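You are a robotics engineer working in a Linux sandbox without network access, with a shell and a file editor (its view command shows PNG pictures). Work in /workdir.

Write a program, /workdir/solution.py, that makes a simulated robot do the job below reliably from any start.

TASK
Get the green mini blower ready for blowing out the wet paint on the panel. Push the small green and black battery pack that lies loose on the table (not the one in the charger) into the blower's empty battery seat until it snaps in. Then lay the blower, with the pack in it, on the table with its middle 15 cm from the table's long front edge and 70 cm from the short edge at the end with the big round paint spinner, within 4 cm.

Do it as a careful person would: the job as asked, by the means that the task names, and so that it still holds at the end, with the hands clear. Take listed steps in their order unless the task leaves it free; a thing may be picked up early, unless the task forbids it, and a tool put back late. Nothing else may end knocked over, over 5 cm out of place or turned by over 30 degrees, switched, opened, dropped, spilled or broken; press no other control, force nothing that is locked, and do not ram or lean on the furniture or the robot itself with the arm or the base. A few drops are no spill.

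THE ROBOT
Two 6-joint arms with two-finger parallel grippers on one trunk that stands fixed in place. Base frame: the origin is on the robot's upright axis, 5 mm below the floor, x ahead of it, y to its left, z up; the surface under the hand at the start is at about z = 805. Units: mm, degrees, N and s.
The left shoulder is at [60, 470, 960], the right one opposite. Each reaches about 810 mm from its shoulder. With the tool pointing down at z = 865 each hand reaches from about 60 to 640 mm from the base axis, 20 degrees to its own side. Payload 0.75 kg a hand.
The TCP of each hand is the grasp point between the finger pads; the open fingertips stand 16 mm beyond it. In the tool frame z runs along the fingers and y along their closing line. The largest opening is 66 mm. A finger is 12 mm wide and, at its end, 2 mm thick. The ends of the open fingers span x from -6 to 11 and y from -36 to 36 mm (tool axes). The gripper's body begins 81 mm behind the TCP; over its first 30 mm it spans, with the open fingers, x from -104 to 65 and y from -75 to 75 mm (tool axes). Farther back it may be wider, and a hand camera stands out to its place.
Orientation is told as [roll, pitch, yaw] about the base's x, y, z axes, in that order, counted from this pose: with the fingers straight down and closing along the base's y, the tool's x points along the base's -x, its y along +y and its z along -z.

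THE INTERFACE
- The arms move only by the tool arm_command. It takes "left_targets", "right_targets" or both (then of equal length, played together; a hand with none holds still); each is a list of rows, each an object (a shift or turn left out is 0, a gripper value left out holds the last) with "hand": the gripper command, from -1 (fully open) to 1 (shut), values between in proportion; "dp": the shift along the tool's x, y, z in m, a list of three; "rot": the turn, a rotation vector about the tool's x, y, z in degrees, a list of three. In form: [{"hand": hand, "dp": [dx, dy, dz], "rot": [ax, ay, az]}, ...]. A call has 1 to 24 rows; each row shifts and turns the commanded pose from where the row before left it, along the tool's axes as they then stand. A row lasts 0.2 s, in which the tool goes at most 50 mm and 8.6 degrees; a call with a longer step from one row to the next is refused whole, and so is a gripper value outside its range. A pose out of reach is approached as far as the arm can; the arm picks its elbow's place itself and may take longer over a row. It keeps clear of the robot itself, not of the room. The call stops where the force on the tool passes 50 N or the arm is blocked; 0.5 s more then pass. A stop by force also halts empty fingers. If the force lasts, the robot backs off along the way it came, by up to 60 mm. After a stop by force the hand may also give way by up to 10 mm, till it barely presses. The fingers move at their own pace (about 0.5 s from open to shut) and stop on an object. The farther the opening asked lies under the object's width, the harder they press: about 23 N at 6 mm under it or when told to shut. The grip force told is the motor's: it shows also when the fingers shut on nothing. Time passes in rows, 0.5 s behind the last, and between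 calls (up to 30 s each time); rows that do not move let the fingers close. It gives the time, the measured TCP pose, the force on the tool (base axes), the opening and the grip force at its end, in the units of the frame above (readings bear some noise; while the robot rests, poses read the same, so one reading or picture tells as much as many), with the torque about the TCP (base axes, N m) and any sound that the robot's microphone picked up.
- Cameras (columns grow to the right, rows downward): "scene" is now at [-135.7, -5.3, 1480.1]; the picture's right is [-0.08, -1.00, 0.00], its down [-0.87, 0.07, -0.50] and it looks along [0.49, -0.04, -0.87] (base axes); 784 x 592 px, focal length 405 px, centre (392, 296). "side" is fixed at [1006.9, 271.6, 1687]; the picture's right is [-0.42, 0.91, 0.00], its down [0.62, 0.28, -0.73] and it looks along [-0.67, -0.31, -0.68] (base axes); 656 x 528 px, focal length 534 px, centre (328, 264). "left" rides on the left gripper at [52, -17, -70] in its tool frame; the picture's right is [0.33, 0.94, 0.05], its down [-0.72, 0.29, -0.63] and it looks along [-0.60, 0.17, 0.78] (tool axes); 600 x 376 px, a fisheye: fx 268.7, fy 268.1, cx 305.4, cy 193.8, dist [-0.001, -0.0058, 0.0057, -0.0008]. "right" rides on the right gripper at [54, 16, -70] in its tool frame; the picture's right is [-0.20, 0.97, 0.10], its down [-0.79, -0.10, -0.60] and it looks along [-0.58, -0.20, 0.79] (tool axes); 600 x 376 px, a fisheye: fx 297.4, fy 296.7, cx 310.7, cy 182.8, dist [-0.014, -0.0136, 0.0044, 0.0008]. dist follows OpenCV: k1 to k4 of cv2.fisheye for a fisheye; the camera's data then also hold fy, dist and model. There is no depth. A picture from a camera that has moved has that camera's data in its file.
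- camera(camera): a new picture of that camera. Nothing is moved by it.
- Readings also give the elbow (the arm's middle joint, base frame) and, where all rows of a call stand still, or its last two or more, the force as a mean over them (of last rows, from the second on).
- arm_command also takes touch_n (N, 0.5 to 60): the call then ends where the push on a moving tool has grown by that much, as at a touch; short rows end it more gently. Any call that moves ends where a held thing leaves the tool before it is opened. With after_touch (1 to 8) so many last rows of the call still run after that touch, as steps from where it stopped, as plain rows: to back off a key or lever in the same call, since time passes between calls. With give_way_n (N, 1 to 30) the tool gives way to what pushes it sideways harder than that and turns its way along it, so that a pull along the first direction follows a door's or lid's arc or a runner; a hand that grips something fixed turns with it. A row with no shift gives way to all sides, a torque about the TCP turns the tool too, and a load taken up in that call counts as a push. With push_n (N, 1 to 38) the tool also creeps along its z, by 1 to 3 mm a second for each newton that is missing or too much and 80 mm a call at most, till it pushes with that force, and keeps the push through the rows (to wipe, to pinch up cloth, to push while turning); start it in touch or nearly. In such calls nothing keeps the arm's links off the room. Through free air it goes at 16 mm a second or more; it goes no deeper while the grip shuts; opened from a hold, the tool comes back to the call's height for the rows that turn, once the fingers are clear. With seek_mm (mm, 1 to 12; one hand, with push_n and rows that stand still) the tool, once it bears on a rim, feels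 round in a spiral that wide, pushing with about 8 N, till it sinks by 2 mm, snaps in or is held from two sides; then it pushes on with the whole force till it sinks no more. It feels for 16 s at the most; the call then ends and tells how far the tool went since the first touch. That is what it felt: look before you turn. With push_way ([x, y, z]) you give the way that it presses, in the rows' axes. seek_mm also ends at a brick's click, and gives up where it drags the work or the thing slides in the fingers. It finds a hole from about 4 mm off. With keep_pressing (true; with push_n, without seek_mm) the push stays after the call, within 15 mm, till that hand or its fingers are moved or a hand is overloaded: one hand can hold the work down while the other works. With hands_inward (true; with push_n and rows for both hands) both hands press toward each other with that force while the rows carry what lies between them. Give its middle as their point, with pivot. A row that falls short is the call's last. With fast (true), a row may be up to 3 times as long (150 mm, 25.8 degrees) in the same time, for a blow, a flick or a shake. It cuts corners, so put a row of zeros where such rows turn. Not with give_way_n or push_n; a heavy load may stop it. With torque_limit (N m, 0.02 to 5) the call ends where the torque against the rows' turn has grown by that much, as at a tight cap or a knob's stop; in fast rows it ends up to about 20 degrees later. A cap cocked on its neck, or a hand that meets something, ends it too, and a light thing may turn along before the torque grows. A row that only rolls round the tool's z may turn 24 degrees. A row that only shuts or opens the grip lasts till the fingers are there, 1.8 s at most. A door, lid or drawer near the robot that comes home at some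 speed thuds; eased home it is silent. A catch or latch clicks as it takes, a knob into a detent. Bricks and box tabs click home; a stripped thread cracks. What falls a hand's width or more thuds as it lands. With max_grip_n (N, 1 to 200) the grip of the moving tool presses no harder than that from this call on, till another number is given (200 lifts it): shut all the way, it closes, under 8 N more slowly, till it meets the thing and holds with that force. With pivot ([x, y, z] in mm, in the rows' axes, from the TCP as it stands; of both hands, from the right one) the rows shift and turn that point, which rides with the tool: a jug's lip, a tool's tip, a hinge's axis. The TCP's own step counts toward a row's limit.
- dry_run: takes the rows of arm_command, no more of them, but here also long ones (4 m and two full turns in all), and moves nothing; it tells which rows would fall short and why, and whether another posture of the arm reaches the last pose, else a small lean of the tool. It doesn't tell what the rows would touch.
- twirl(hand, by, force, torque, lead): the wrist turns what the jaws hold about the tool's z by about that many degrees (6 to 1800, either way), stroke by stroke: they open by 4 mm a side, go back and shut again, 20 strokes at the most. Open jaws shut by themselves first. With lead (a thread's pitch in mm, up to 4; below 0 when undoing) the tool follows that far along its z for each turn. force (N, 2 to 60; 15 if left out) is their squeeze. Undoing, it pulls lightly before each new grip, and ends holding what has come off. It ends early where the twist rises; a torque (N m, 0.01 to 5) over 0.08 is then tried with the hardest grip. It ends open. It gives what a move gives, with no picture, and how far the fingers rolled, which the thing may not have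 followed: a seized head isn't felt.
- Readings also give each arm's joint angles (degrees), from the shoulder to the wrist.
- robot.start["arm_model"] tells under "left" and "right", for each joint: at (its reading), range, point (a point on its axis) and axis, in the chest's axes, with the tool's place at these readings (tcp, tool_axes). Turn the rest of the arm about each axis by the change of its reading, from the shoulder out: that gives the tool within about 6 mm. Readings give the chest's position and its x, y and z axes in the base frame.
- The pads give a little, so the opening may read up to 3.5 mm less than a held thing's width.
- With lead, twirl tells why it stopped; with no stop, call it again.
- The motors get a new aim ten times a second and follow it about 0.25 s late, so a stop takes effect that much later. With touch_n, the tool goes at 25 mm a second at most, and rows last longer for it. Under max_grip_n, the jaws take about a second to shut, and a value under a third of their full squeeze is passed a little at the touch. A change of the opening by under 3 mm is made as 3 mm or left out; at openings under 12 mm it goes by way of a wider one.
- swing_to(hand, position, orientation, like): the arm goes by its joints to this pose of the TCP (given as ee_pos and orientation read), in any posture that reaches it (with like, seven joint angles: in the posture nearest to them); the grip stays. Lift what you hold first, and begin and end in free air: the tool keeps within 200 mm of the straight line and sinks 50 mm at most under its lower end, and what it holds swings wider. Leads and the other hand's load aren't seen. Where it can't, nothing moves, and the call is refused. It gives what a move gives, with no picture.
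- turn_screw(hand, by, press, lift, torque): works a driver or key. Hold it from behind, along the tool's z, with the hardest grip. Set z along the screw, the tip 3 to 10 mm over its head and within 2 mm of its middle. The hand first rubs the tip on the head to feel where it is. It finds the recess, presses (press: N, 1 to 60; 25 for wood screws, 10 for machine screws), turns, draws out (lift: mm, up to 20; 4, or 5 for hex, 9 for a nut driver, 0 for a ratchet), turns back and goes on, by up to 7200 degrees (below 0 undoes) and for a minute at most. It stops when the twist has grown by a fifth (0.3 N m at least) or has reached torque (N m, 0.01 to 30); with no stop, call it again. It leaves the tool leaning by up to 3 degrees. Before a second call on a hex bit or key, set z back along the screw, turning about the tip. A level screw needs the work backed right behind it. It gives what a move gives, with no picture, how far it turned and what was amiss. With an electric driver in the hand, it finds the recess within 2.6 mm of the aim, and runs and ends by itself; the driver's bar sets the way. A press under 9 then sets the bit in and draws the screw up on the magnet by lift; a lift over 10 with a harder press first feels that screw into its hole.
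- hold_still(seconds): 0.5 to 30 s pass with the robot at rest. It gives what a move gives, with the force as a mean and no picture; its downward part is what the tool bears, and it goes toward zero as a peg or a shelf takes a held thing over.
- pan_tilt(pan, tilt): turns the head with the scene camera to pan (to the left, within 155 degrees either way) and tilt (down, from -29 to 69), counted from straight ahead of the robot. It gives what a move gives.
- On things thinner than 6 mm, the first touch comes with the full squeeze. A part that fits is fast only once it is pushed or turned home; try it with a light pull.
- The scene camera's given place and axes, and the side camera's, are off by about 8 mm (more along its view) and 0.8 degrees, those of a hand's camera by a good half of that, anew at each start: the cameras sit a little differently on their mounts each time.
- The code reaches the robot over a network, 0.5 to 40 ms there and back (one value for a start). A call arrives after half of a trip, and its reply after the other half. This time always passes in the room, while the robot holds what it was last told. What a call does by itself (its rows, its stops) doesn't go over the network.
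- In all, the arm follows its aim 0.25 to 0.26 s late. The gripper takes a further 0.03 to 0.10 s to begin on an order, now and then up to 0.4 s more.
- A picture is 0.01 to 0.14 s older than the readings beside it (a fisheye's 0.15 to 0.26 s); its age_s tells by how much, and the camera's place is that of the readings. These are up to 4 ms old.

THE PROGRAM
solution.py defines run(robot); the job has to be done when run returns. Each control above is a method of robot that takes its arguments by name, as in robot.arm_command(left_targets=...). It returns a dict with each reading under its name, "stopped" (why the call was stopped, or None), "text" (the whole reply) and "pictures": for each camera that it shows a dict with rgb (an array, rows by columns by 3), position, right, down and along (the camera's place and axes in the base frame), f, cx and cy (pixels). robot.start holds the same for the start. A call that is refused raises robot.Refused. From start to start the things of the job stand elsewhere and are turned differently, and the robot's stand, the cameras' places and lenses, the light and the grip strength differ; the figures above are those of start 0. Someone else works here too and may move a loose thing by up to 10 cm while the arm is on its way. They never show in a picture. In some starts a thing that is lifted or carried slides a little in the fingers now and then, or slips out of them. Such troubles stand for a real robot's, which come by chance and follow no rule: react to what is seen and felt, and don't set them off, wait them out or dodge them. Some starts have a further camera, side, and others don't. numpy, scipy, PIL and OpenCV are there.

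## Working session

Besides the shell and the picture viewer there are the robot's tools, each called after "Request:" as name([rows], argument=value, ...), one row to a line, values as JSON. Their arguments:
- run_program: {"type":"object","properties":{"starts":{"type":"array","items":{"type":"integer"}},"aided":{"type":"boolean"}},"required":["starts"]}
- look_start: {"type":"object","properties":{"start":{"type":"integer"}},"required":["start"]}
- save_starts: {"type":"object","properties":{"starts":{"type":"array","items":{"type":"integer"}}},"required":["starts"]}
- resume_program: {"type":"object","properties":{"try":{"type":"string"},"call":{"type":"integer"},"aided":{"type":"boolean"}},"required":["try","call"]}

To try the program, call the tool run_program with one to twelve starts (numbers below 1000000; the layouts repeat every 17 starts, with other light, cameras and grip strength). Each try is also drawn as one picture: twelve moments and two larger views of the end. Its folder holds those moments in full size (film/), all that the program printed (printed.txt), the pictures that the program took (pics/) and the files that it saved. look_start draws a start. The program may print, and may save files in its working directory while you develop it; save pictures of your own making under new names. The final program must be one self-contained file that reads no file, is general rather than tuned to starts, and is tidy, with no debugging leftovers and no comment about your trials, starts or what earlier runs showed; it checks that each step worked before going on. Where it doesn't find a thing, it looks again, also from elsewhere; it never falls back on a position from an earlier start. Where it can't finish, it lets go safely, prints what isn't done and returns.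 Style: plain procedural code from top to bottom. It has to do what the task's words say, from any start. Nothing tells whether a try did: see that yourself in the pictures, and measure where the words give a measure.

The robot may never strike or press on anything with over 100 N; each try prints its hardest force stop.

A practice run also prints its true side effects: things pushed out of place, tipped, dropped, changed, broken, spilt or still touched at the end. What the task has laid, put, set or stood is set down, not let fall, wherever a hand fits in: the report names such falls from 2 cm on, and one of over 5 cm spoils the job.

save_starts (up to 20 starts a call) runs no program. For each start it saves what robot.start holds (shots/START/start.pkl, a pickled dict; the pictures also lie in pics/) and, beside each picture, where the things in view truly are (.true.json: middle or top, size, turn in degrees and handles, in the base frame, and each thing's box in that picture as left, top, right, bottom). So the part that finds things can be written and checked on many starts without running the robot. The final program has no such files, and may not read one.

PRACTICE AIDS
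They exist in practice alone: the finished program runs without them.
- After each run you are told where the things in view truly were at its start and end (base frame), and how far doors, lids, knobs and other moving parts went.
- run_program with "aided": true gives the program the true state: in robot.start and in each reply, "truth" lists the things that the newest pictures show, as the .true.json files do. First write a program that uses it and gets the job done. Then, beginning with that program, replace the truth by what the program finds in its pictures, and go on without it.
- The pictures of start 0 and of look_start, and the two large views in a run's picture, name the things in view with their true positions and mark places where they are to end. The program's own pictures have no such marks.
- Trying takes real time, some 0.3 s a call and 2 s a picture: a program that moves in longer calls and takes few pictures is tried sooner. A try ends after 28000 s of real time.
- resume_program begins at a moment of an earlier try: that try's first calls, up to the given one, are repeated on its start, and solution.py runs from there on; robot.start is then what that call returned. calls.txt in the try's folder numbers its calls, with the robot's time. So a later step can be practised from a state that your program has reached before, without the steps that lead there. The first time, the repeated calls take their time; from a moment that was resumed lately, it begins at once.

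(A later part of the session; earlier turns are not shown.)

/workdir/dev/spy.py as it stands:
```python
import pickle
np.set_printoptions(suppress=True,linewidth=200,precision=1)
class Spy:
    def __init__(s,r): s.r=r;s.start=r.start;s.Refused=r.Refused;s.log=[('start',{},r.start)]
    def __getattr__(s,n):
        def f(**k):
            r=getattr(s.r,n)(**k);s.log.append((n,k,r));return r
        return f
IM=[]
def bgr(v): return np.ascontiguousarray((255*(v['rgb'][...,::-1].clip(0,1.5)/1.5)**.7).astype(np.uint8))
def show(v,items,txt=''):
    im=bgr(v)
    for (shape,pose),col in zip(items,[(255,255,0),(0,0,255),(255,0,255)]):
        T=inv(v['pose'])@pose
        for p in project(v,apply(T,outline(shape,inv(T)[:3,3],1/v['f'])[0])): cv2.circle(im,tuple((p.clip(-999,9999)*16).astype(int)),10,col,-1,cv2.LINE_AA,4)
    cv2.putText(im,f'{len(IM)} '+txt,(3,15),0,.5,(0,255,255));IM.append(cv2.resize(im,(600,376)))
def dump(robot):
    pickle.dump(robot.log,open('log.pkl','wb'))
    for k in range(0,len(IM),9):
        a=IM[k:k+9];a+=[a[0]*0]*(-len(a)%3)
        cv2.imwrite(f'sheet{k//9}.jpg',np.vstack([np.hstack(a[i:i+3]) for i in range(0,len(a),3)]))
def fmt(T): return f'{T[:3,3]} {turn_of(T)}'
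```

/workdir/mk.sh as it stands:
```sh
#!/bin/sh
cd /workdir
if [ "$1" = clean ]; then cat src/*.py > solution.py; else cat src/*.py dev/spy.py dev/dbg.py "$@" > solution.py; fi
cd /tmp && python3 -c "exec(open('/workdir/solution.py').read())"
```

```bash
cd /workdir && cat src/40_arms.py src/45_table.py
```

```text
# ---------------------------------------------------------------- moving the arms

HANDS = ("left", "right")
SHOULDERS = {"left": (60, 470, 960), "right": (60, -470, 960)}
UPPER_ARM, FOREARM, WRIST = 305.8, 300.0, 199.7
REACH = 574  # from shoulder to wrist; a straighter arm reads its own friction as a large force
STIFFNESS = 5800  # of shoulder and elbow, in N mm a degree
PARKED = {"left": shift(200, 440, 1190) @ spin(y=180), "right": shift(200, -440, 1190) @ spin(y=180)}
# How far a joint's aim is ahead of the joint after it has turned backward and forward; refined while moving.
USUAL_LAG = np.array([(-0.1, -1.7, -0.35, -0.2, -0.4, -0.2), (0.18, 0.42, 0.45, 0.15, 0.2, 0.2)])


class Setback(Exception):
    """A step did not go as planned."""


def tool_at(hand, joints):
    base, shoulder, elbow, roll, bend, twist = joints
    return (frame(SHOULDERS[hand]) @ spin(z=base) @ spin(y=shoulder) @ shift(z=UPPER_ARM) @ spin(y=elbow)
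            @ shift(z=FOREARM) @ spin(z=roll) @ spin(y=bend) @ spin(z=twist) @ shift(z=WRIST))


def joints_for(hand, poses, reach=UPPER_ARM + FOREARM - 1):
    """The joint angles, with the elbow up, for one pose or many; the wrist stays within that reach."""
    poses = np.array(poses)
    wrist = poses[..., :3, 3] - WRIST * poses[..., :3, 2] - SHOULDERS[hand]
    span = np.clip(norm(wrist, axis=-1), 50, reach)
    base = np.arctan2(wrist[..., 1], wrist[..., 0])
    elbow = np.arccos((span ** 2 - UPPER_ARM ** 2 - FOREARM ** 2) / (2 * UPPER_ARM * FOREARM))
    shoulder = (np.arccos(unit(wrist)[..., 2])
                - np.arccos((span ** 2 + UPPER_ARM ** 2 - FOREARM ** 2) / (2 * UPPER_ARM * span)))
    forearm = Rotation.from_euler("ZY", np.transpose([base, shoulder + elbow]))
    rest = (forearm.inv() * Rotation.from_matrix(poses[..., :3, :3])).as_euler("ZYZ")
    return np.degrees(np.hstack([np.transpose([base, shoulder, elbow]), rest]))


def read_pose(reply, hand):
    axes = Rotation.from_euler("xyz", reply[hand + "_orientation"], degrees=True).as_matrix()
    return frame(reply[hand + "_ee_pos"], axes) @ spin(y=180)


def skewed(pose, skew):
    return frame(pose[:3, 3], skew @ pose[:3, :3])


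def tool_pose(job, hand):
    """The tool's pose as read, with the tilt error that its camera has shown taken out."""
    return skewed(read_pose(job["reply"], hand), job[hand]["skew"])


def finger_gap(job, hand):
    return job["reply"][hand + "_finger_gap"]


def line(first, last, spacing=10):
    """Poses on the straight way from one pose to another, the first left out."""
    way, bend = last[:3, 3] - first[:3, 3], turn_of(last @ inv(first))
    count = int(max(norm(way), 2 * norm(bend)) / spacing) + 1
    return [frame(first[:3, 3] + way * k / count, turn(bend * k / count) @ first[:3, :3]) for k in range(1, count + 1)]


def lag_of(arm):
    return arm["lag"][0] * (1 - arm["way"]) + arm["lag"][1] * arm["way"]


def call(job, control, **arguments):
    """Use one of the robot's controls, and keep its readings and what it heard."""
    reply = getattr(job["robot"], control)(**arguments)
    if "left_ee_pos" in reply:
        job["reply"] = reply
    heard = str(reply.get("heard", ""))
    if "snap" in heard or "pop" in heard:
        job["snapped"] = heard.rfind("snap") > heard.rfind("pop")
    return reply


def play(job, hand, rows):
    """Send the rows; after a stop, both arms are aimed where they stand."""
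    for first in range(0, len(rows), 24):
        stopped = call(job, "arm_command", **{hand + "_targets": rows[first:first + 24]})["stopped"]
        if stopped:
            for side in HANDS:
                job[side]["aim"] = joints_for(side, read_pose(job["reply"], side))
            raise Setback(stopped)


def rows_to(job, hand, aim, pace):
    """Rows that bring the joints' aim to these angles, by pace mm a row at most."""
    start, job[hand]["aim"] = job[hand]["aim"], aim
    for count in range(1 + int(abs(aim - start).max() / 8), 400):
        poses = [tool_at(hand, joints) for joints in np.linspace(start, aim, count + 1)]
        steps = [inv(a) @ b for a, b in zip(poses, poses[1:])]
        if all(norm(step[:3, 3]) < pace and norm(turn_of(step)) < 8.4 for step in steps):
            break
    return [{"dp": (step[:3, 3] / 1000).tolist(), "rot": turn_of(step).tolist()} for step in steps]


def joints_to_read(job, hand, poses):
    """The joint readings at which the tool truly has these poses."""
    return joints_for(hand, [skewed(pose, job[hand]["skew"].T) for pose in poses], REACH + 6)


def rows_through(job, hand, poses, pace):
    """Rows that lead through the poses; a joint that turns back has its slack taken up first."""
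    arm, rows = job[hand], []
    last = joints_for(hand, read_pose(job["reply"], hand))
    for joints in joints_to_read(job, hand, poses):
        before = lag_of(arm)
        arm["way"] = np.clip(arm["way"] + (joints - last) / 0.1, 0, 1)
        if abs(lag_of(arm) - before).max() > 0.6:
            rows += rows_to(job, hand, arm["aim"] + lag_of(arm) - before, 30)
        rows += rows_to(job, hand, joints + lag_of(arm), pace)
        last = joints
    return rows


def follow(job, hand, poses, pace):
    play(job, hand, rows_through(job, hand, poses, pace) + [{}, {}])


def move(job, hand, *poses, pace=10):
    """Move straight from pose to pose in free air, and learn from where the arm comes to rest."""
    arm, corners = job[hand], [tool_pose(job, hand), *poses]
    follow(job, hand, [pose for a, b in zip(corners, poses) for pose in line(a, b, 0.85 * pace)], pace)
    surprise = wrap(arm["aim"] - joints_for(hand, read_pose(job["reply"], hand)) - lag_of(arm))
    arm["aim"] = arm["aim"] - 0.35 * surprise
    arm["lag"] = np.clip(arm["lag"] + 0.35 * surprise * [1 - arm["way"], arm["way"]], USUAL_LAG - 1, USUAL_LAG + 1)


def sink(job, hand, pose, firmness):
    """Go down toward the pose step by step, till the tool is held back by that many mm; tells whether it was."""
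    for step in line(tool_pose(job, hand), pose, 2.5):
        play(job, hand, rows_through(job, hand, [step], 5))
        if tool_pose(job, hand)[2, 3] - step[2, 3] > firmness:
            return True
    return False


def over(job, hand, pose):
    """The pose, but at the height that the tool has now."""
    return shift(z=tool_pose(job, hand)[2, 3] - pose[2, 3]) @ pose


def bear_down(job, hand, pose, force):
    """Press down over the pose with about that many newtons, loading the joints so that the tool does not slide."""
    joints = joints_to_read(job, hand, [over(job, hand, pose)])[0]
    lever = FOREARM * np.sin(np.radians(joints[1] + joints[2]))
    levers = np.array([0, lever + UPPER_ARM * np.sin(np.radians(joints[1])), lever, 0, 0, 0])
    play(job, hand, rows_to(job, hand, joints + lag_of(job[hand]) + force * levers / STIFFNESS, 3))


def ease(job, hand):
    """Stop pressing, without moving."""
    play(job, hand, rows_through(job, hand, [tool_pose(job, hand)], 8))


def set_fingers(job, hand, gap):
    play(job, hand, [{"hand": 1 - gap / 33}, {}, {}])


def raised(job, pose):
    return shift(z=max(job["height"] + 150 - pose[2, 3], 0)) @ pose


def travel(job, hand, pose):
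    """Go up, over and down to the pose, with the other hand parked."""
    for other in HANDS:
        if other != hand:
            park(job, other)
    here, above = tool_pose(job, hand), raised(job, pose)
    job[hand]["lag"] = (job[hand]["lag"] + USUAL_LAG) / 2
    follow(job, hand, [*line(here, raised(job, here), 17), above, *line(above, pose, 15)], 35)


def park(job, hand):
    here = tool_pose(job, hand)
    if norm(here[:3, 3] - PARKED[hand][:3, 3]) > 60:
        follow(job, hand, [*line(here, shift(z=40) @ raised(job, here), 17), PARKED[hand]], 35)


# ---------------------------------------------------------------- finding the table with the head

def variation(job):
    """0 at first, then 1 or -1 by turns, so that a look that failed is not repeated from the very same place."""
    return (len(job["setbacks"]) + 1) % 3 - 1


def head_view(job, pan, tilt):
    call(job, "pan_tilt", pan=pan, tilt=tilt)
    call(job, "hold_still", seconds=0.5)
    view = prepare(call(job, "camera", camera="scene")["pictures"]["scene"])
    return dict(view, pose=view["pose"] @ job["head mount"])


def grid(xs, ys, z=0.0):
    return np.stack(np.meshgrid(xs, ys, [z], indexing="ij"), axis=-1)[:, :, 0]


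def plan_view(view, points):
    """The logarithm of the colour at these points; not a number outside the picture."""
    pixels = project(view, apply(inv(view["pose"]), points))
    return np.where(sample(view["free"], pixels)[..., None] > 0.99, np.log(sample(view["rgb"], pixels) + 0.15), np.nan)


def common_spots(first, second, points, reach):
    """Patches of the table's top that both views show, each in its own camera's axes."""
    plans = [plan_view(view, points) for view in (first, second)]
    lit = (np.minimum(*plans).mean(2) > np.log(0.5))
    plans = [cv2.GaussianBlur(plan, None, 1) - cv2.GaussianBlur(plan, None, 6) for plan in np.nan_to_num(plans)]
    pairs = []
    for row, column in product(range(30, len(points) - 30, 16), range(30, len(points[0]) - 30, 16)):
        patch, around = [np.s_[row - half:row + half + 1, column - half:column + half + 1] for half in (14, 14 + reach)]
        if lit[patch].all():
            likeness = cv2.matchTemplate(plans[1][around], plans[0][patch], cv2.TM_CCOEFF_NORMED)
            _, best, _, peak = cv2.minMaxLoc(cv2.resize(likeness, None, fx=9, fy=9, interpolation=cv2.INTER_LANCZOS4))
            offset = (np.array(peak) - 4) / 9 - reach
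            if best > 0.6 and abs(offset).max() < reach - 0.5:
                pairs.append([points[row, column], sample(points, [[offset + [column, row]]])[0, 0]])
    pairs = np.reshape(pairs, (-1, 2, 3))
    return apply(inv(first["pose"]), pairs[:, 0]), apply(inv(second["pose"]), pairs[:, 1])


def head_mount(views, height):
    """How the head's camera sits off its given place: the error that makes all views of the table agree."""
    points = grid(np.arange(150, 1000, 2.5), np.arange(-800, 950, 2.5), height)
    error = np.zeros(6)

    def misses(by):
        found = []
        for (first, second), (here, there) in zip(combinations(views, 2), spots):
            one, other = [view["pose"] @ nudge(by) for view in (first, second)]
            found.append(1000 * (unit(apply(inv(other), on_level(one, here, height))) - unit(there)).ravel())
        found = np.concatenate(found)
        return np.append(found / (1 + found ** 2) ** 0.4, by / [6, 6, 9, 0.8, 0.8, 0.8])

    for reach in (14, 3):
        mended = [dict(view, pose=view["pose"] @ nudge(error)) for view in views]
        spots = [common_spots(first, second, points, reach) for first, second in combinations(mended, 2)]
        error = least_squares(misses, error).x
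    return nudge(error)


def brightening(views, points):
    """For each row of points: how much brighter it gets across that row, over most of its length."""
    plan = np.hstack([plan_view(view, points).mean(2) for view in views])
    steps = np.ma.masked_invalid(np.minimum(plan[5:-3], plan[8:]) - np.maximum(plan[3:-5], plan[1:-7]))
    return np.pad(np.ma.median(steps, axis=1).filled(0) * (steps.count(1) > 20), 4)


def table_corner(views, height):
    """The front corner at the spinner's end: x runs back along the short edge, the long edge along -y."""
    depths, lengths = np.arange(100, 600, 3.0), np.arange(1300, 500, -3.0)
    poses = [shift(z=height) @ spin(z=angle) for angle in np.arange(-15, 15.1, 0.3)]
    steps = np.array([brightening(views, apply(pose, grid(depths, np.arange(-500, 700, 20.0)))) for pose in poses])
    best = steps.max(1).argmax()
    front = steps[best] * (abs(depths - depths[steps[best].argmax()]) < 35)
    # The table's darker side face shows in front of the top, so the innermost step is the edge.
    edge = poses[best] @ shift(x=depths[front >= 0.5 * front.max()].max(initial=0) - 1.5)
    side = brightening(views, apply(edge, grid(np.arange(20, 400, 8.0), lengths)).swapaxes(0, 1))
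    if min(front.max(), side.max()) < 0.08:
        raise Setback("the table's edges are not clear to see")
    return edge @ shift(y=lengths[side.argmax()])


def find_table(job):
    """Look round with the head, a little differently at each try, and find the table's edges."""
    for hand in HANDS:
        park(job, hand)
    job["head mount"] = np.eye(4)
    views = [head_view(job, pan + 6 * variation(job), tilt) for pan, tilt in [(58, 36), (30, 60), (5, 38), (-20, 58)]]
    job["head mount"] = head_mount(views, job["height"])
    job["head views"] = [dict(view, pose=view["pose"] @ job["head mount"]) for view in views]
    job["table"] = table_corner(job["head views"], job["height"])
```

```bash
cd /workdir && cat src/48_plan.py src/50_look.py
```

```text
# ---------------------------------------------------------------- planning

def grip_at(tips, angle, lean=0, roll=0):
    """The tool's pose with its fingertips there, turned about z, rolled sideways and leant about the closing line."""
    return frame(tips) @ spin(z=angle) @ spin(x=roll) @ spin(y=lean + 180) @ inv(frame(TIPS))


def grips_at(tips, angle, lean, roll, width, room, cost):
    """The two grips on a part of the blower that differ by half a turn; the lowest corner keeps its height."""
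    rise = shift(z=5 * np.sin(np.radians(abs(lean))))
    return [dict(pose=rise @ grip_at(tips, angle + half, lean * sign, roll * sign), width=width, opening=width + room,
                 cost=cost + (lean / 32) ** 2 + (roll / 25) ** 2) for half, sign in [(0, 1), (180, -1)]]


def blower_grips():
    """The blower is taken well away from its switch: by the grille's ring, the seat's end walls or the nozzle."""
    grips = []
    for lean in range(-40, 21, 10):
        grips += grips_at((0, 0, 53), 46 + lean / 4, lean, 0, 35, 9, max(lean, 0) / 25)
    for lean in range(-40, 1, 10):
        grips += grips_at((-7.8, -44, 15), 90, lean, 0, 49, 14, 0.8)
    for lean, roll in product((0, 15, 30, 42), (0, -20, 20, -38, 38)):
        grips += grips_at((54, 19.9, 41) + turn([roll, 0, 0]) @ [0, 0, -13], 0, lean, roll, 18, 16, 1.8)
    return grips


def pack_grip(angle, lean):
    """The pack is taken by its ends (at 90 degrees) or its faces, with the fingertips just past its middle."""
    width = 40 if angle % 180 else 16
    return dict(pose=grip_at(PACK_MIDDLE, angle, lean) @ shift(z=3), width=width, opening=width + 18,
                cost=0.5 * (width < 30) + 0.5 * (lean % 90 > 0))


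GRIPS = {"blower": blower_grips(),
         "pack": [pack_grip(angle, lean) for angle, lean in product((0, 90, 180, 270), np.arange(0, 360, 22.5))]}
# For seating, the fingertips stay high enough on the pack's ends to clear the seat's walls.
ABOVE_GRIP = 13
SEATING_GRIPS = [dict(pose=grip_at((0, 0, PACK_HEIGHT - ABOVE_GRIP), angle), width=41, opening=58, cost=cost,
                      exact=True) for angle, cost in [(90, 0), (270, 0.4)]]
PORCH = SEAT @ shift(0, -40, -SEAT[2, 3])  # the pack on the table before the seat's open side
LIFTS = {"blower": 14, "pack": 16}
RELAY_COST = 4
NO_PLAN = dict(cost=np.inf)
PACK_POINTS = box((-21, 0, 21), (-9, 9), (0, 21, 42))
BLOWER_POINTS = np.array([(117, 20, 35), (-52, 16, 50), (-33, -53, 0), (17, -53, 0), (0, 45, 50)])
BODY_POINTS = np.vstack([box((-30, 30), (-75, 0, 75), [-81]), box((-104, -70, 65), (-30, 30), [-90]),
                         box((-40, 40), (-40, 40), [-200])])


def tool_points(gap):
    finger = np.vstack([box((-1, 9), [2], [16]), box((-6, 12), [8], [2]), box((-11, 15), [14], [-12]),
                        box((-15, 17), (15, 32), (-28, -50))]) + [0, gap / 2, 0]
    return np.vstack([finger, finger * [1, -1, 1], BODY_POINTS])


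def strain(hand, tools):
    """How awkward each of the tool's poses is for the arm; infinite where the arm cannot take it."""
    _, shoulder, _, roll, bend, twist = joints_for(hand, tools).T
    span = norm(tools[:, :3, 3] - WRIST * tools[:, :3, 2] - SHOULDERS[hand], axis=1)
    able = ((tools[:, 2, 2] < -0.66) & (span < REACH) & (span > 230) & (shoulder < 77) & (bend > 15) & (bend < 118)
            & (abs(roll) < 120) & (abs(twist) < 165))
    camera_low = np.maximum(-tools[:, 2, 0], 0)
    cost = (np.maximum(span - 530, 0) / 26) ** 2 + np.maximum(abs(twist) - 140, 0) / 20 + camera_low
    return np.where(able, cost, np.inf)


def crowding(job, poses, points):
    """A cost for each pose: how far its points leave the table's free front strip, toward paints and bottles."""
    poses = inv(job["table"]) @ poses
    depth, along, height = (poses[:, :3, :3] @ points.T + poses[:, :3, 3:]).swapaxes(0, 1)
    beyond = np.maximum(depth - 255, along - GOAL[1, 3] - 90)
    return np.minimum(beyond, 210 - height).max(1, initial=0) / 10


def efforts(job, poses, grips):
    """How awkward it is to hold a thing at these poses: a row for each hand and grip, a column for each pose."""
    tools = np.vstack([poses @ grip["pose"] for grip in grips])
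    costs = crowding(job, tools, BODY_POINTS) + np.repeat([grip["cost"] for grip in grips], len(poses))
    return np.reshape([costs + np.maximum(strain(hand, tools), strain(hand, tools @ shift(z=-40))) for hand in HANDS],
                      (-1, len(poses)))


def route_to(name, first, last):
    """Poses of a thing that is lifted a little, carried straight and lowered."""
    lift, centre = shift(z=LIFTS[name]), frame(PACK_MIDDLE)
    carried = [pose @ inv(centre) for pose in line(lift @ first @ centre, lift @ last @ centre, 25)]
    return np.array([first, lift @ first, *carried, last])


def things_stay_apart(name, route, other):
    """Whether the carried thing stays off the other thing, which is at that pose."""
    packs = inv(route) @ other if name == "blower" else inv(other) @ route
    at_first = clearance(BLOWER, apply(packs[1], PACK_POINTS))
    return clearance(BLOWER, sweep(packs[2:], PACK_POINTS)) > min(at_first, 18)


def hand_can_follow(name, route, hand, grip, other):
    """Whether the arm can go the whole route with this grip, and its gripper stays off the other thing."""
    tools = route @ grip["pose"]
    if strain(hand, tools).max() == np.inf or abs(np.diff(joints_for(hand, tools), axis=0)).max() > 90:
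        return False
    ends = [pose @ shift(z=-back) for pose in tools[[0, -1]] for back in (0, 30, 60)]
    points = np.vstack([sweep(tools, tool_points(grip["width"])), sweep(ends, tool_points(grip["opening"]))])
    return other is None or clearance(PACK if name == "blower" else BLOWER, apply(inv(other), points)) > 8


def best_move(job, task, first, costs):
    """The easiest move from a pose to one of the task's poses, each of which has its cost."""
    name, goals, other, ways = task["name"], task["poses"], task["other"], list(product(HANDS, task["grips"]))
    costs = (efforts(job, np.array([first]), task["grips"]) + task["efforts"] + costs
             + norm(goals[:, :3, :3] - first[:3, :3], axis=(1, 2)) / 3
             + norm(goals[:, :3, 3] - first[:3, 3], axis=1) / (200 if name == "blower" else 90))
    best = NO_PLAN
    for goal in np.argsort(costs.min(0))[:80]:
        if costs[:, goal].min() >= best["cost"]:
            break
        route = route_to(name, first, goals[goal])
        if other is None or things_stay_apart(name, route, other):
            for way in np.argsort(costs[:, goal])[:8]:
                hand, grip = ways[way]
                if costs[way, goal] < best["cost"] and hand_can_follow(name, route, hand, grip, other):
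                    best = dict(name=name, hand=hand, grip=grip, route=route, goal=goal, cost=costs[way, goal])
    return best


def cheapest(*plans):
    return min(NO_PLAN, *plans, key=lambda plan: plan["cost"])


def best_chain(job, task, first, costs, relays=2):
    """The first move of the easiest chain of moves, with so many new grips on the way at most."""
    best = best_move(job, task, first, costs)
    hopes = np.full(len(costs), np.inf)
    for _ in range(relays):
        onward = (task["efforts"] + np.minimum(costs, hopes)).min(1, keepdims=True)
        hopes = RELAY_COST + (task["efforts"] + onward).min(0)
    for _ in range(4 * relays):
        plan = best_move(job, task, first, hopes)
        if plan["cost"] >= best["cost"] - 0.5:
            break
        rest = RELAY_COST + best_chain(job, task, plan["route"][-1], costs, relays - 1)["cost"]
        best = cheapest(best, dict(plan, cost=plan["cost"] - hopes[plan["goal"]] + rest))
        hopes[plan["goal"]] = np.inf
    return best


def task_for(job, name, poses, grips, other):
    """The poses to which a thing may be brought, with the effort of each; the table's edge is shunned."""
    risks = np.maximum(115 - depth_of(job, poses), 0) / (40 if name == "blower" else 12)
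    risks += crowding(job, poses, BLOWER_POINTS if name == "blower" else PACK_POINTS)
    return dict(name=name, poses=poses, grips=grips, other=other, efforts=efforts(job, poses, grips) + risks)


def spots(job, depths):
    """Level poses all over the free strip of the table."""
    top = shift(z=job["height"] - job["table"][2, 3]) @ job["table"]
    return np.array([top @ shift(depth, along) @ spin(z=angle)
                     for depth, along, angle in product(depths, range(-1310, -740, 55), range(0, 360, 20))])


def depth_of(job, poses):
    return (inv(job["table"]) @ poses)[..., 0, 3]


def blower_spots(job):
    poses = spots(job, (80, 115, 150))
    return poses[norm((poses - job["blower"])[:, :2] * [60, 60, 0, 1], axis=(1, 2)) > 20]


def plan_seating(job, blower):
    """A way to bring the standing pack before the seat and on into it, with the blower at that pose."""
    if not upright(job["pack"]) or not 60 < depth_of(job, blower @ PORCH) < 250:
        return NO_PLAN
    task = task_for(job, "pack", np.array([blower @ PORCH]), SEATING_GRIPS, blower)
    return best_move(job, task, job["pack"], 2 * efforts(job, np.array([blower @ SEAT @ shift(z=15)]), SEATING_GRIPS))


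def plan_blower_to_pack(job):
    """A move that brings the seat toward a place where the pack can be put in."""
    task = task_for(job, "blower", blower_spots(job), GRIPS["blower"], job["pack"])
    return best_chain(job, task, job["blower"], np.array([plan_seating(job, pose)["cost"] for pose in task["poses"]]))


def plan_standing_pack(job):
    """A move that brings the pack toward standing upright, within easy reach and off the blower."""
    standing = spots(job, (110, 160))
    standing = standing[apart(standing, job["blower"] @ BLOWER_MIDDLE) > 130]
    standing = standing[apart(standing, job["pack"]) > 40 * job["pack"][2, 2]]
    rests = [*RESTS["pack"], PACK_ON_FACE @ spin(z=180), PACK_ON_END @ spin(z=180)]
    task = task_for(job, "pack", np.vstack([standing @ rest for rest in rests]), GRIPS["pack"], job["blower"])
    costs = np.full(len(task["poses"]), np.inf)
    costs[:len(standing)] = 2 * efforts(job, standing, SEATING_GRIPS).min(0)
    return best_chain(job, task, job["pack"], costs)


def plan_making_room(job):
    """A move that takes the blower away from a pack that cannot be got at."""
    task = task_for(job, "blower", blower_spots(job), GRIPS["blower"], job["pack"])
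    room = apart(task["poses"] @ BLOWER_MIDDLE, job["pack"])
    return best_move(job, task, job["blower"], np.maximum(220 - room, 0) / 8)


def plan_at_seat(job, pose):
    """The handiest way to bring the fingers to a pack that has this pose in the blower's axes."""
    grips = [dict(grip, pose=pose @ grip["pose"]) for grip in SEATING_GRIPS]
    costs = efforts(job, np.array([job["blower"]]), grips).ravel()
    return cheapest(*[dict(name="blower", hand=hand, grip=grip, route=[job["blower"]], cost=cost)
                      for (hand, grip), cost in zip(product(HANDS, grips), costs)])


def plan_seat_in_reach(job):
    task = task_for(job, "blower", blower_spots(job), GRIPS["blower"], None)
    return best_chain(job, task, job["blower"], 2 * efforts(job, task["poses"] @ job["in seat"], SEATING_GRIPS).min(0))


def plan_laying(job):
    """A move that brings the blower to its place, or to where the other hand can take it on."""
    goal = shift(z=job["height"] - job["table"][2, 3]) @ job["table"] @ GOAL
    ends = [goal @ spin(z=angle) @ inv(BLOWER_MIDDLE) for angle in range(0, 360, 10)]
    task = task_for(job, "blower", np.vstack([ends, blower_spots(job)]), GRIPS["blower"], None)
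    return best_chain(job, task, job["blower"], np.where(np.arange(len(task["poses"])) < len(ends), 0, np.inf))


def first_plan(job, *planners):
    for planner in planners:
        plan = planner(job)
        if plan["cost"] < np.inf:
            return plan
    raise Setback("no safe way is found to move the blower or the pack")


# ---------------------------------------------------------------- finding the blower and the pack

def look(job, hand):
    view = prepare(call(job, "camera", camera=hand)["pictures"][hand])
    view["pose"] = tool_pose(job, hand) @ job[hand]["mount"]
    hide(view, fingers(finger_gap(job, hand)), tool_pose(job, hand))
    return view


def find_camera(job, hand):
    """Find where the hand's camera truly sits on the tool, from how it sees the fingers."""
    for twist in (30, -60, 30):
        view = prepare(call(job, "camera", camera=hand)["pictures"][hand])
        tool = read_pose(job["reply"], hand)
        eye = apply(inv(tool), view["pose"][:3, 3])
        fits = [fit(view, fingers(finger_gap(job, hand)), tool @ frame(offset), (8, 8, 8, 0.25, 0.25, 0.25),
                    (30, 24, 16, 10, 6, 4, 2.5, 2), eye) for offset in box((0, -7, 7), (0, -7, 7), [0])]
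        pose, share = best_of(fits)
        if share > 0.75:
            job[hand]["mount"] = inv(pose) @ view["pose"]
            return
        elsewhere = shift(420, SHOULDERS[hand][1] * 0.55, job["height"] + 240) @ spin(z=twist) @ spin(y=180)
        follow(job, hand, [elsewhere], 30)
    raise Setback(f"the {hand} camera does not show the fingers clearly")


def best_of(fits):
    return max(fits, key=lambda found: found[1], default=(None, 0.0))


def fit_resting(view, shape, start, doubt, beside=()):
    """Fit a thing that rests on the table: the farther it would float or sink, the less the fit counts."""
    pose, share = fit(view, shape, start, doubt, beside=beside)
    return pose, share / (1 + abs((pose[2, 3] - start[2, 3]) / 30) ** 3)


def in_work_area(job, place):
    """Whether a place is on the front part of the table; the charger and the paints stand behind that."""
    depth, along, _ = apply(inv(job["table"]), place)
    return -20 < depth < 360 and -1550 < along < -350


def search(job, view, name, doubt):
    """Look for the thing at the view's green patches, lying and turned in every way; gives its pose and a score."""
    least, shape = 1200 if name == "blower" else 60, SHAPES[name]
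    places = [at for at, area in green_spots(view, job["height"] + 35) if area > least and in_work_area(job, at)]
    tries = [best_of([slide(view, shape, shift(x, y, job["height"]) @ spin(z=angle) @ rest, 35) for angle in angles])
             for (x, y, _), rest, angles in product(places[:3], RESTS[name], np.arange(0, 360, 14.4).reshape(5, 5))]
    fits = []
    for start, _ in sorted(tries, key=lambda found: -found[1])[:3 * len(RESTS[name])]:
        pose, share = fit_resting(view, shape, slide(view, shape, start, 10)[0], doubt)
        fits.append((pose, share ** 0.7 * slide(view, shape, pose, 6)[1] ** 0.3))
    return best_of(fits)


def search_with_head(job, name):
    """Find the thing roughly, with the arms out of the way; tells whether it was seen."""
    for hand in HANDS:
        park(job, hand)
    for pan, tilt in [(-5, 52), (-40, 50), (30, 50)]:
        view = head_view(job, pan, tilt)
        if name == "pack":
            hide(view, BLOWER, slide(view, BLOWER, job["blower"], 30)[0])
        pose, score = search(job, view, name, (10, 10, 0.1, 0.1, 0.1, 8))
        if score > (0.5 if name == "blower" else 0.3):
            job[name] = pose
            return True
    return False


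def level(job, hand, view, pose):
    """Blame the tilt seen in a thing that stands on the table on the hand's readings; gives its pose anew."""
    if not upright(pose):
        return pose
    skew = turn(np.degrees(np.cross(pose[:3, 2], [0, 0, 1]))) @ job[hand]["skew"]
    if norm(turn_of(skew)) > 10:
        job[hand]["skew"] = np.eye(3)
        raise Setback("a thing does not rest level")
    before, job[hand]["skew"] = tool_pose(job, hand), skew
    change = tool_pose(job, hand) @ inv(before)
    view["pose"] = change @ view["pose"]
    return change @ pose


def neighbour(job, name):
    """The parts of the other thing, where it is known to be."""
    if name == "pack":
        return placed(BLOWER, job["blower"])
    return placed(PACK, job["blower"] @ job["in seat"]) if job["in seat"] is not None else []


def track(job, hand, view, name):
    """Find a thing again that should be about where it was last seen."""
    shape, beside, tilt = SHAPES[name], neighbour(job, name), 1.2 if upright(job[name]) else 0.05
    fits = [fit_resting(view, shape, job[name], (5, 5, 5, tilt, tilt, 3), beside)]
    for (x, y, rise), enough in zip(box((0, -9, 9), (0, -9, 9), (0, -8, 8)), np.linspace(0.8, 0.6, 27)):
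        if best_of(fits)[1] < enough:
            start = shift(x, y) @ slide(view, shape, shift(z=rise) @ job[name], 25)[0]
            fits.append(fit_resting(view, shape, start, (8, 8, 8, tilt, tilt, 6), beside))
    pose, share = best_of(fits)
    if share < 0.5:
        raise Setback(f"the {name} is no longer where it was")
    job[name] = level(job, hand, view, pose)


def go_and_look(job, place, side, hands=HANDS):
    """Bring a hand's camera to look at the place aslant, best from the side with that heading; gives the hand."""
    target = (*place[:2], job["height"] + 40)
    tools = np.array([grip_at(target, angle, lean) @ shift(aside, 0, -80)
                      for angle, lean, aside in product(range(0, 360, 15), (0, 10, -15, 25, -30, 40), (20, 35))])
    choices = []
    for hand in hands:
        eyes = unit((tools @ job[hand]["mount"])[:, :3, 3] - target)
        costs = (strain(hand, tools) + crowding(job, tools, BODY_POINTS)
                 + abs(np.degrees(np.arccos(eyes[:, 2])) - 34) / 6 + abs(wrap(heading(eyes.T) - side)) / 50)
        choices.append((costs.min(), hand, costs.argmin()))
    cost, hand, best = min(choices)
    if cost == np.inf:
        raise Setback("a thing lies out of reach")
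    travel(job, hand, tools[best])
    return hand


def inspect_blower(job, hands=HANDS):
    """Look at the blower from near by, and at whether a pack stands in its seat."""
    side = heading(-job["blower"][:3, 1]) + 25 * variation(job)
    hand = go_and_look(job, apply(job["blower"], (-4, -38, 0)), side, hands)
    view = look(job, hand)
    pose, score = search(job, view, "blower", (10, 10, 12, 3, 3, 8))
    if score < 0.55:
        raise Setback("the blower is no longer where it was")
    job["blower"] = level(job, hand, view, pose)
    check_seat(job, view)
    track(job, hand, view, "blower")
    job["height"] = job["blower"][2, 3]


def check_seat(job, view):
    """Note how the pack stands in the seat, in the blower's axes, if it explains the picture's green better."""
    seen = inv(view["pose"]) @ job["blower"]
    points = apply(SEAT, np.random.default_rng(0).uniform((-32, -45, 0), (32, 18, 60), (7000, 3)))
    pixels = project(view, apply(seen, points))[None]
    green, free = [sample(np.float32(layer), pixels)[0] > 0.5 for layer in (greens(view), view["free"])]
    empty = shades_seen(BLOWER, inv(seen)[:3, 3], points)
    stances, found = HOME_STANCES if job["snapped"] else HOME_STANCES + LOOSE_STANCES, []
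    for stance in [shift(aside) @ stance for aside, stance in product((0, -2, 2), stances)]:
        filled = shades_seen(BLOWER + placed(PACK, stance), inv(seen)[:3, 3], points)
        telling = ((filled == GREEN) != (empty == GREEN)) & free & (empty != MIXED)
        found.append((stance, np.where(green == (filled == GREEN), 1, -1)[telling].sum(), telling.sum()))
    stance, lead, count = best_of(found)
    job["in seat"] = stance if stance[2, 2] > 0.7 and (job["snapped"] or lead > 12 + count / 5) else None


def inspect_pack(job):
    """Find the loose pack from near by: where the head sees it, or else all round the blower."""
    stations = [(job["blower"][:3, 3] + turn([0, 0, angle]) @ [70, 0, 0], angle) for angle in (0, -90, 90, 180)]
    if search_with_head(job, "pack"):
        place = apply(job["pack"], PACK_MIDDLE)
        stations = [(place, heading(place - job["blower"][:3, 3]) + angle) for angle in (0, 70, -70)] + stations
    for (place, side), enough in zip(stations, np.linspace(0.78, 0.55, len(stations))):
        hand = go_and_look(job, place, side + 20 * variation(job))
        view = look(job, hand)
        blower, score = search(job, view, "blower", (10, 10, 8, 2, 2, 8))
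        if score > 0.6 and norm(blower[:3, 3] - place) < 150:
            blower = job["blower"] = level(job, hand, view, blower)
        hide(view, BLOWER, blower if score > 0.6 else job["blower"])
        pose, score = search(job, view, "pack", (10, 10, 6, 2, 2, 8))
        if score > enough and apart(pose @ frame(PACK_MIDDLE), job["blower"] @ SEAT) > 15:
            job["pack"] = level(job, hand, view, pose)
            if not upright(job["pack"]) or find_plus_sign(job, view):
                return
    raise Setback("the loose pack is not to be seen")


def find_plus_sign(job, view):
    """Turn the standing pack's pose so that x points to the white plus sign; tells whether that was clear."""
    marks = []
    for end in (1, -1):
        points = apply(job["pack"], grid(end * np.arange(11, 17.6, 0.5), np.arange(-4.5, 4.6, 0.5), PACK_HEIGHT))
        pixels = project(view, apply(inv(view["pose"]), points))
        colour, in_sight = sample(view["rgb"], pixels), sample(view["free"], pixels).mean() > 0.8
        paleness = colour[..., 2] / (colour[..., 1] + 0.02)
        marks.append((np.percentile(paleness, 92) - np.percentile(paleness, 30)) * in_sight)
    if marks[1] > marks[0]:
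        job["pack"] = job["pack"] @ spin(z=180)
    return max(marks) > 2 * min(marks) + 0.05
```

View /workdir/runs/031_start207/film.png

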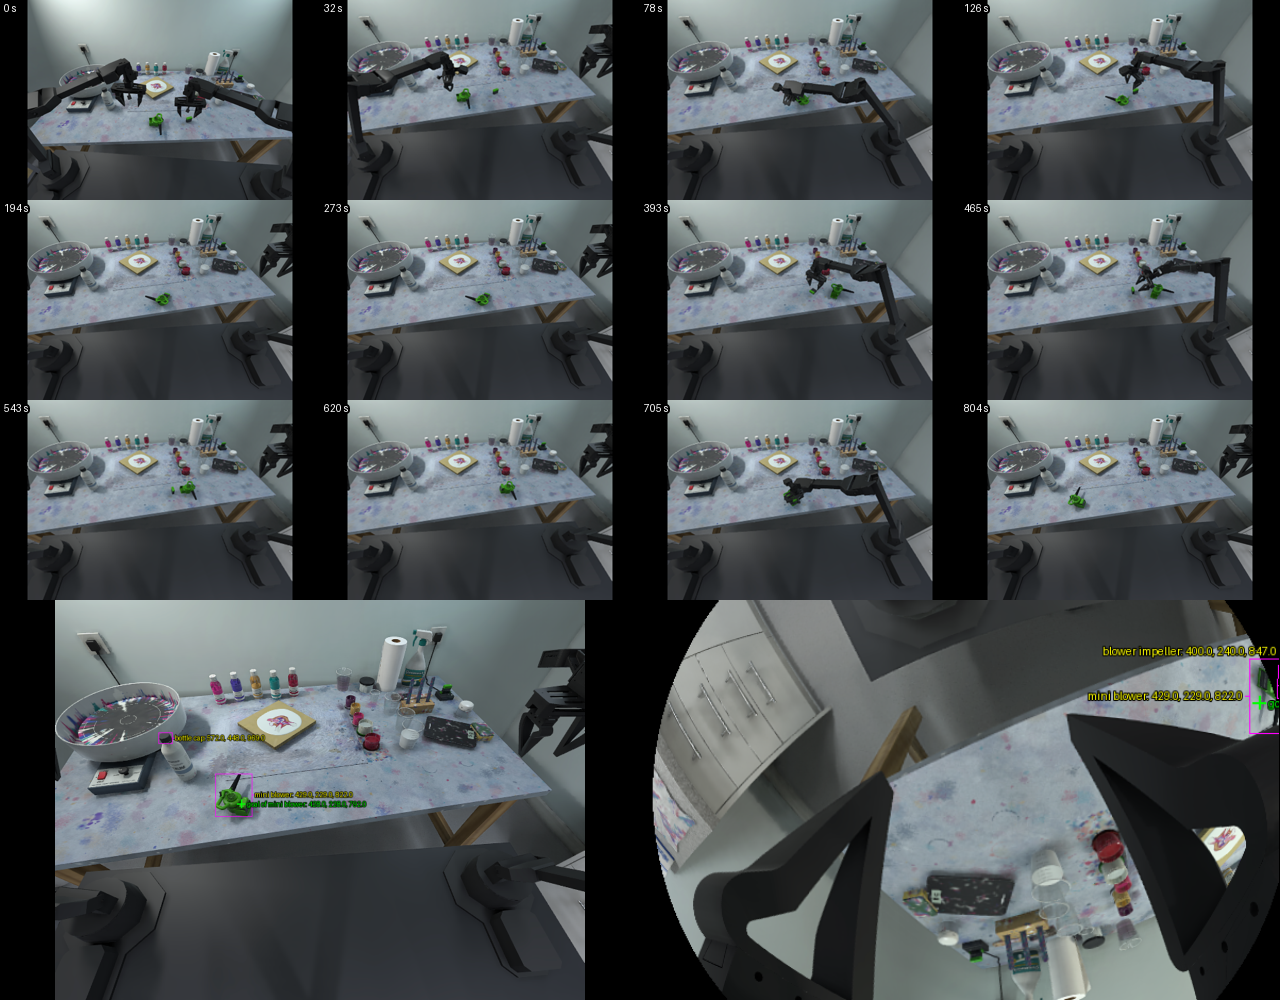

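```bash
cd /workdir && ls runs/031_start207 runs/031_start207/film && ls runs/031_start207/pics | grep png | tr '\n' ' ' && head -5 runs/031_start207/calls.txt | cut -c1-250; cat dev/pics.py; cat tr.sh
```

```text
runs/031_start207:
calls.txt
film
film.png
pics
printed.txt
solution.py

runs/031_start207/film:
00_0s.png
01_32s.png
02_78s.png
03_126s.png
04_194s.png
05_273s.png
06_393s.png
07_465s.png
08_543s.png
09_620s.png
10_705s.png
11_804s.png
000_left.png 000_right.png 000_scene.png 000_side.png 001_left.png 002_right.png 008_scene.png 011_scene.png 014_scene.png 017_scene.png 021_scene.png 024_left.png 029_scene.png 032_right.png 035_right.png 037_right.png 041_right.png 043_right.png 047_right.png 049_right.png 052_right.png 054_right.png 079_scene.png 082_right.png 087_scene.png 089_right.png 092_right.png 094_right.png 097_right.png 100_right.png 102_right.png 104_right.png 106_right.png 110_right.png 112_right.png 115_right.png 117_right.png 119_right.png 121_right.png 124_right.png 155_scene.png 157_right.png 162_scene.png 164_right.png 166_right.png 169_right.png 173_scene.png 175_right.png 180_scene.png 183_right.png 185_right.png 188_right.png 192_scene.png 194_right.png 199_scene.png 201_right.png 203_right.png 205_right.png 209_right.png 211_right.png 214_right.png 216_right.png 218_right.png 220_right.png 223_right.png 240_scene.png 242_right.png 246_scene.png 248_right.png 250_right.png 252_right.png 255_right.png 257_right.png 261_right.png 263_right.png 265_right.png 287_scene.png 289_right.png 293_scene.png 296_right.png 299_right.png 301_right.png 304_right.png 307_right.png 310_right.png 312_right.png 314_right.png 316_right.png 336_scene.png 338_right.png 342_scene.png 345_right.png 348_right.png 350_right.png 353_right.png 355_right.png 359_right.png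 361_right.png 363_right.png 383_scene.png 385_right.png 389_scene.png 392_right.png 394_right.png 396_right.png 398_right.png 401_right.png 403_right.png 406_right.png 408_right.png 410_right.png 413_right.png 415_right.png 417_right.png 445_scene.png 447_right.png 449_right.png 451_right.png 454_right.png 483_scene.png 485_right.png 487_right.png 489_right.png 492_right.png 494_right.png 497_right.png 499_right.png 501_right.png 503_right.png 505_right.png 526_scene.png 529_right.png 534_left.png 536_left.png 539_left.png 541_left.png 543_left.png 545_left.png 548_left.png 551_left.png 553_left.png 555_left.png 574_scene.png 576_left.png 1 0.1 s camera
2 0.4 s camera
3 4.8 s arm_command
4 9.8 s arm_command
5 11.4 s pan_tilt
exec(open('/workdir/dev/lib.py').read())
ims=[];L=None
for a in sys.argv[1:]:
    if '_' in a: L=pickle.load(open(f'/workdir/runs/{a}/log.pkl','rb'));continue
    i=int(a)
    while L[i][0]!='camera': i-=1
    v=prepare(list(L[i][2]['pictures'].values())[0]);im=cv2.resize(bgr(v),(600,376));cv2.putText(im,str(i),(3,15),0,.5,(0,255,255));ims.append(im)
sheet(ims,3 if len(ims)!=4 and len(ims)>2 else 2,'/workdir/m1.png')
#!/bin/sh
# usage: tr.sh run from to [pattern]
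awk -v a=$2 -v b=$3 '$1>=a && $1<=b' runs/$1/trace.txt | grep -E "${4:-.}" | sed -E 's/  */ /g; s/\[ /[/g; s/ \]/]/g; s/\[-?0\. -?0\. /[/g; s/\.0([],)])/\1/g; s/\| .*//; s/, / /g; s/\[\(\[/T(/; s/\)\]/)/' | cut -c1-170
```

```bash
cd /workdir && cat > dev/pp.py <<'E'
import sys,glob,cv2,numpy as np
run=sys.argv[1];ims=[]
for a in sys.argv[2:]:
    f=glob.glob(f'/workdir/runs/{run}/pics/{int(a):03d}_*.png')[0]
    im=cv2.resize(cv2.imread(f),(600,376));cv2.putText(im,a,(3,15),0,.5,(0,255,255));ims.append(im)
n=3 if len(ims)>4 or len(ims)==3 else 2
while len(ims)%n: ims.append(ims[0]*0)
cv2.imwrite('/workdir/m1.png',np.vstack([np.hstack(ims[i:i+n]) for i in range(0,len(ims),n)]))
E
python3 dev/pp.py 031_start207 112 124 157 164 166 169; sed -n 110,150p runs/031_start207/calls.txt | tr '\n' ';'
```

```text
110 165.9 s arm_command;111 166.6 s arm_command;112 167.4 s arm_command;113 168.1 s arm_command;114 168.8 s arm_command;115 169.5 s arm_command;116 170.2 s arm_command;117 171.2 s arm_command;118 172.2 s hold_still;119 172.9 s arm_command;120 175.4 s arm_command;121 176.1 s arm_command;122 177.4 s arm_command;123 179.8 s arm_command;124 180.9 s arm_command;125 181.6 s arm_command;126 182.7 s arm_command;127 185.4 s arm_command;128 190.8 s arm_command;129 191.5 s arm_command;130 192.5 s pan_tilt;131 193.5 s hold_still;132 193.5 s camera;133 199.8 s arm_command;134 199.8 s camera;135 206.7 s arm_command;136 207.7 s pan_tilt;137 208.7 s hold_still;138 208.7 s camera;139 214.3 s arm_command;140 214.3 s camera;141 218.0 s arm_command;142 218.0 s camera;143 222.8 s arm_command;144 222.8 s camera;145 230.7 s arm_command;146 231.7 s pan_tilt;147 232.7 s hold_still;148 232.8 s camera;149 238.8 s arm_command;150 238.8 s camera;
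```

View /workdir/m1.png

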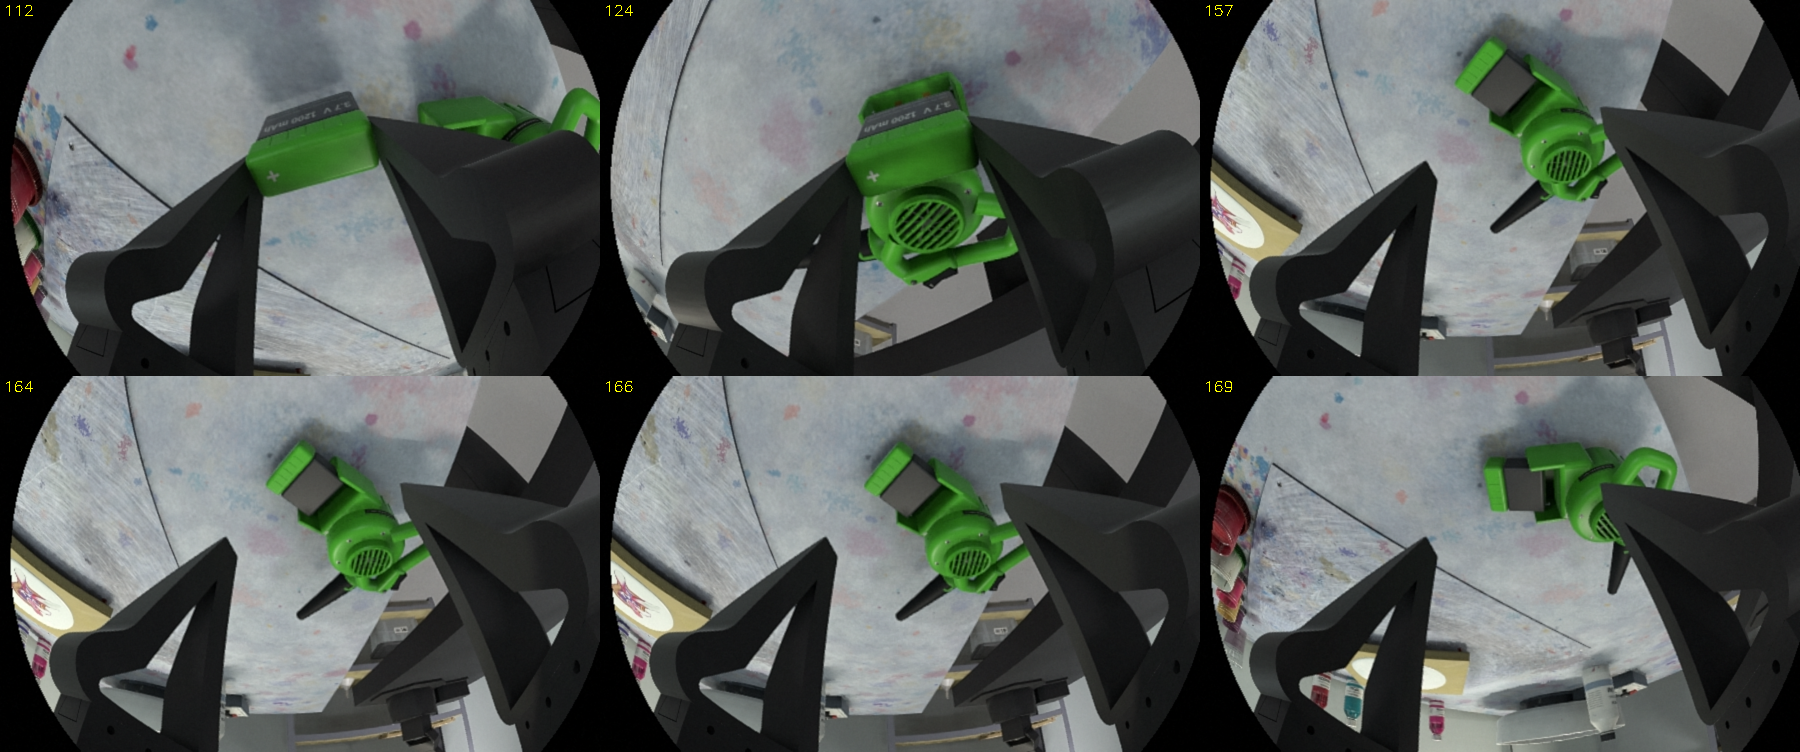

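```bash
cd /workdir && ./mk.sh && cat dev/dbg.py
```

```text
# ---- debugging wrappers
import sys,functools,time
LOG=open('trace.txt','w');J={}
def say(*a): print(len(J['robot'].log)-1,*a,file=LOG,flush=True)
def tr(n):
    for l in J['robot'].log[::-1]:
        if l[0]=='camera': return [(t['centre'],t['yaw'],t['tilt']) for t in l[2].get('truth',[]) if t['name']=={'blower':'mini blower','pack':'battery pack'}[n]] or ''
def rel():
    b,p=tr('blower'),tr('pack')
    if not(b and p): return ''
    B=frame(b[0][0])@spin(z=b[0][1])@shift(-30.5,4,-30.5)
    return 'TRUE mid %s tilt %s'%((apply(inv(B@SEAT),p[0][0])-[0,0,21]).round(),p[0][2])
def hook(name,before=None,after=None):
    f=globals()[name]
    def g(*a,**k):
        if before: before(*a,**k)
        try: r=f(*a,**k)
        except Setback as e:
            if not getattr(e,'seen',0):
                e.seen=1;say('!! SETBACK',name,e)
                if name in('track','check_hold'): show(J['view'],[(J['fit'][0],J['fit'][1])],'FAIL %s %.2f'%(name,J['fit'][2]))
            raise
        if after: after(r,*a,**k)
        return r
    globals()[name]=g
def _fit(r,view,shape,*a,**k): J['view']=view;J['fit']=(shape,*r);J.setdefault('shares',[]).append(round(r[1],2))
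def sh(): return ' '.join('%.2f'%s for s in J.pop('shares',[]))
hook('fit',after=_fit)
hook('next_step',lambda job:(J.update(job=job),say('== step; snapped',job['snapped'])))
hook('find_camera',after=lambda r,job,h:say('camera',h,max(J.pop('shares'))))
hook('table_corner',after=lambda r,*a:say('table',fmt(r),'goal',(r@GOAL)[:3,3]))
def _search(r,job,view,name,doubt):
    say('search',name,'hand' if 'dist' in view else 'head','%.2f'%r[1],fmt(r[0]) if r[0] is not None else None,tr(name),'|',sh())
    if 'dist' in view or r[1]<.5: show(view,[(SHAPES[name],r[0])] if r[0] is not None else [],'search %s %.2f'%(name,r[1]))
hook('search',after=_search)
def _track(r,job,h,view,name):
    s=sh();say(' track',h,name,s,fmt(job[name]),'skew',turn_of(job[h]['skew'])[:2],tr(name))
    if max(map(float,s.split()))<.75 or job['held']: show(view,[(SHAPES[name],job[name])]+([(PACK,tool_pose(job,h)@job['held']['pose'])] if job['held'] else []),'track '+s)
    if job['held']: say('   pack-seat',fmt(inv(job['blower']@SEAT)@tool_pose(job,h)@job['held']['pose']))
hook('track',after=_track)
hook('home_in',after=lambda r,job,h,name,pose,tol,**k:say('  homed',fmt(inv(job[name]@pose)@tool_pose(job,h))))
def _take(job,p):
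    T=p['route'][0]@p['grip']['pose'];J['grip']=p['grip']['pose']
    say('TAKE',p['name'],p['hand'],'width',p['grip']['width'],'lean %.0f roll %.0f'%tuple(np.degrees(np.arcsin(T[2,:2]))),'cost %.1f'%p['cost'],fmt(p['route'][0]),'->',fmt(p['route'][-1]))
hook('take',_take,lambda r,job,p:(say('  gap',finger_gap(job,p['hand']),job['reply'][p['hand']+'_grip_force']),show(J['view'],[(SHAPES[p['name']],job[p['name']])],'take')))
def _hold(r,job):
    H=job['held'];s=sh();D=inv(H['pose']);tips=(3.9,0,16.15)
    say(' hold',s,'slid',apply(D,tips)-apply(J['grip'],tips),turn_of(D@inv(J['grip'])),tr(H['name']))
    if max(map(float,s.split()))<.75: show(r,[(SHAPES[H['name']],tool_pose(job,H['hand'])@H['pose'])],'hold '+s)
hook('check_hold',after=_hold)
def _seat(r,job,view):
    s='votes %d/%d'%J['best'];say('seat',s,fmt(inv(SEAT)@job['in seat']) if job['in seat'] is not None else None,rel())
    if job['in seat'] is not None or job['snapped']: show(view,[(BLOWER,job['blower']),(PACK,job['blower']@(SEAT if job['in seat'] is None else job['in seat']))],'seat '+s)
hook('check_seat',after=_seat)
hook('best_of',after=lambda r,f:J.update(best=tuple(r[1:])))
hook('find_plus_sign',after=lambda r,job,view:say('plus',r,fmt(job['pack'])))
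def _st(job,h):
    r=job['reply'];T=tool_pose(job,h)
    return f"tips-seat {apply(inv(job['blower']@SEAT)@T,(3.9,0,16.15))} z {T[2,3]:.1f} F {r[h+'_ft_force']}"
hook('sink',after=lambda r,job,h,pose,f:say(' sink',r,_st(job,h),'short %.1f'%(tool_pose(job,h)-pose)[2,3]))
hook('bear_down',after=lambda r,job,h,p,f:say(' bear',f,_st(job,h)))
hook('call',after=lambda r,*a,**k:r.get('heard') and say('   HEARD',r['heard']))
for n in('put_pack_in','press_on_top','straighten','let_go'): hook(n,lambda *a,n=n,**k:say(n))
hook('miss_at_goal',after=lambda r,job:say('miss',r))
_run=run
def run(robot):
    robot=J['robot']=Spy(robot)
    try: _run(robot)
    finally:
        try:
            robot.pan_tilt(pan=5,tilt=50);r=robot.camera(camera='scene');say('END',tr('blower'),tr('pack'),'cpu %.0f'%time.process_time())
        finally: dump(robot)
```

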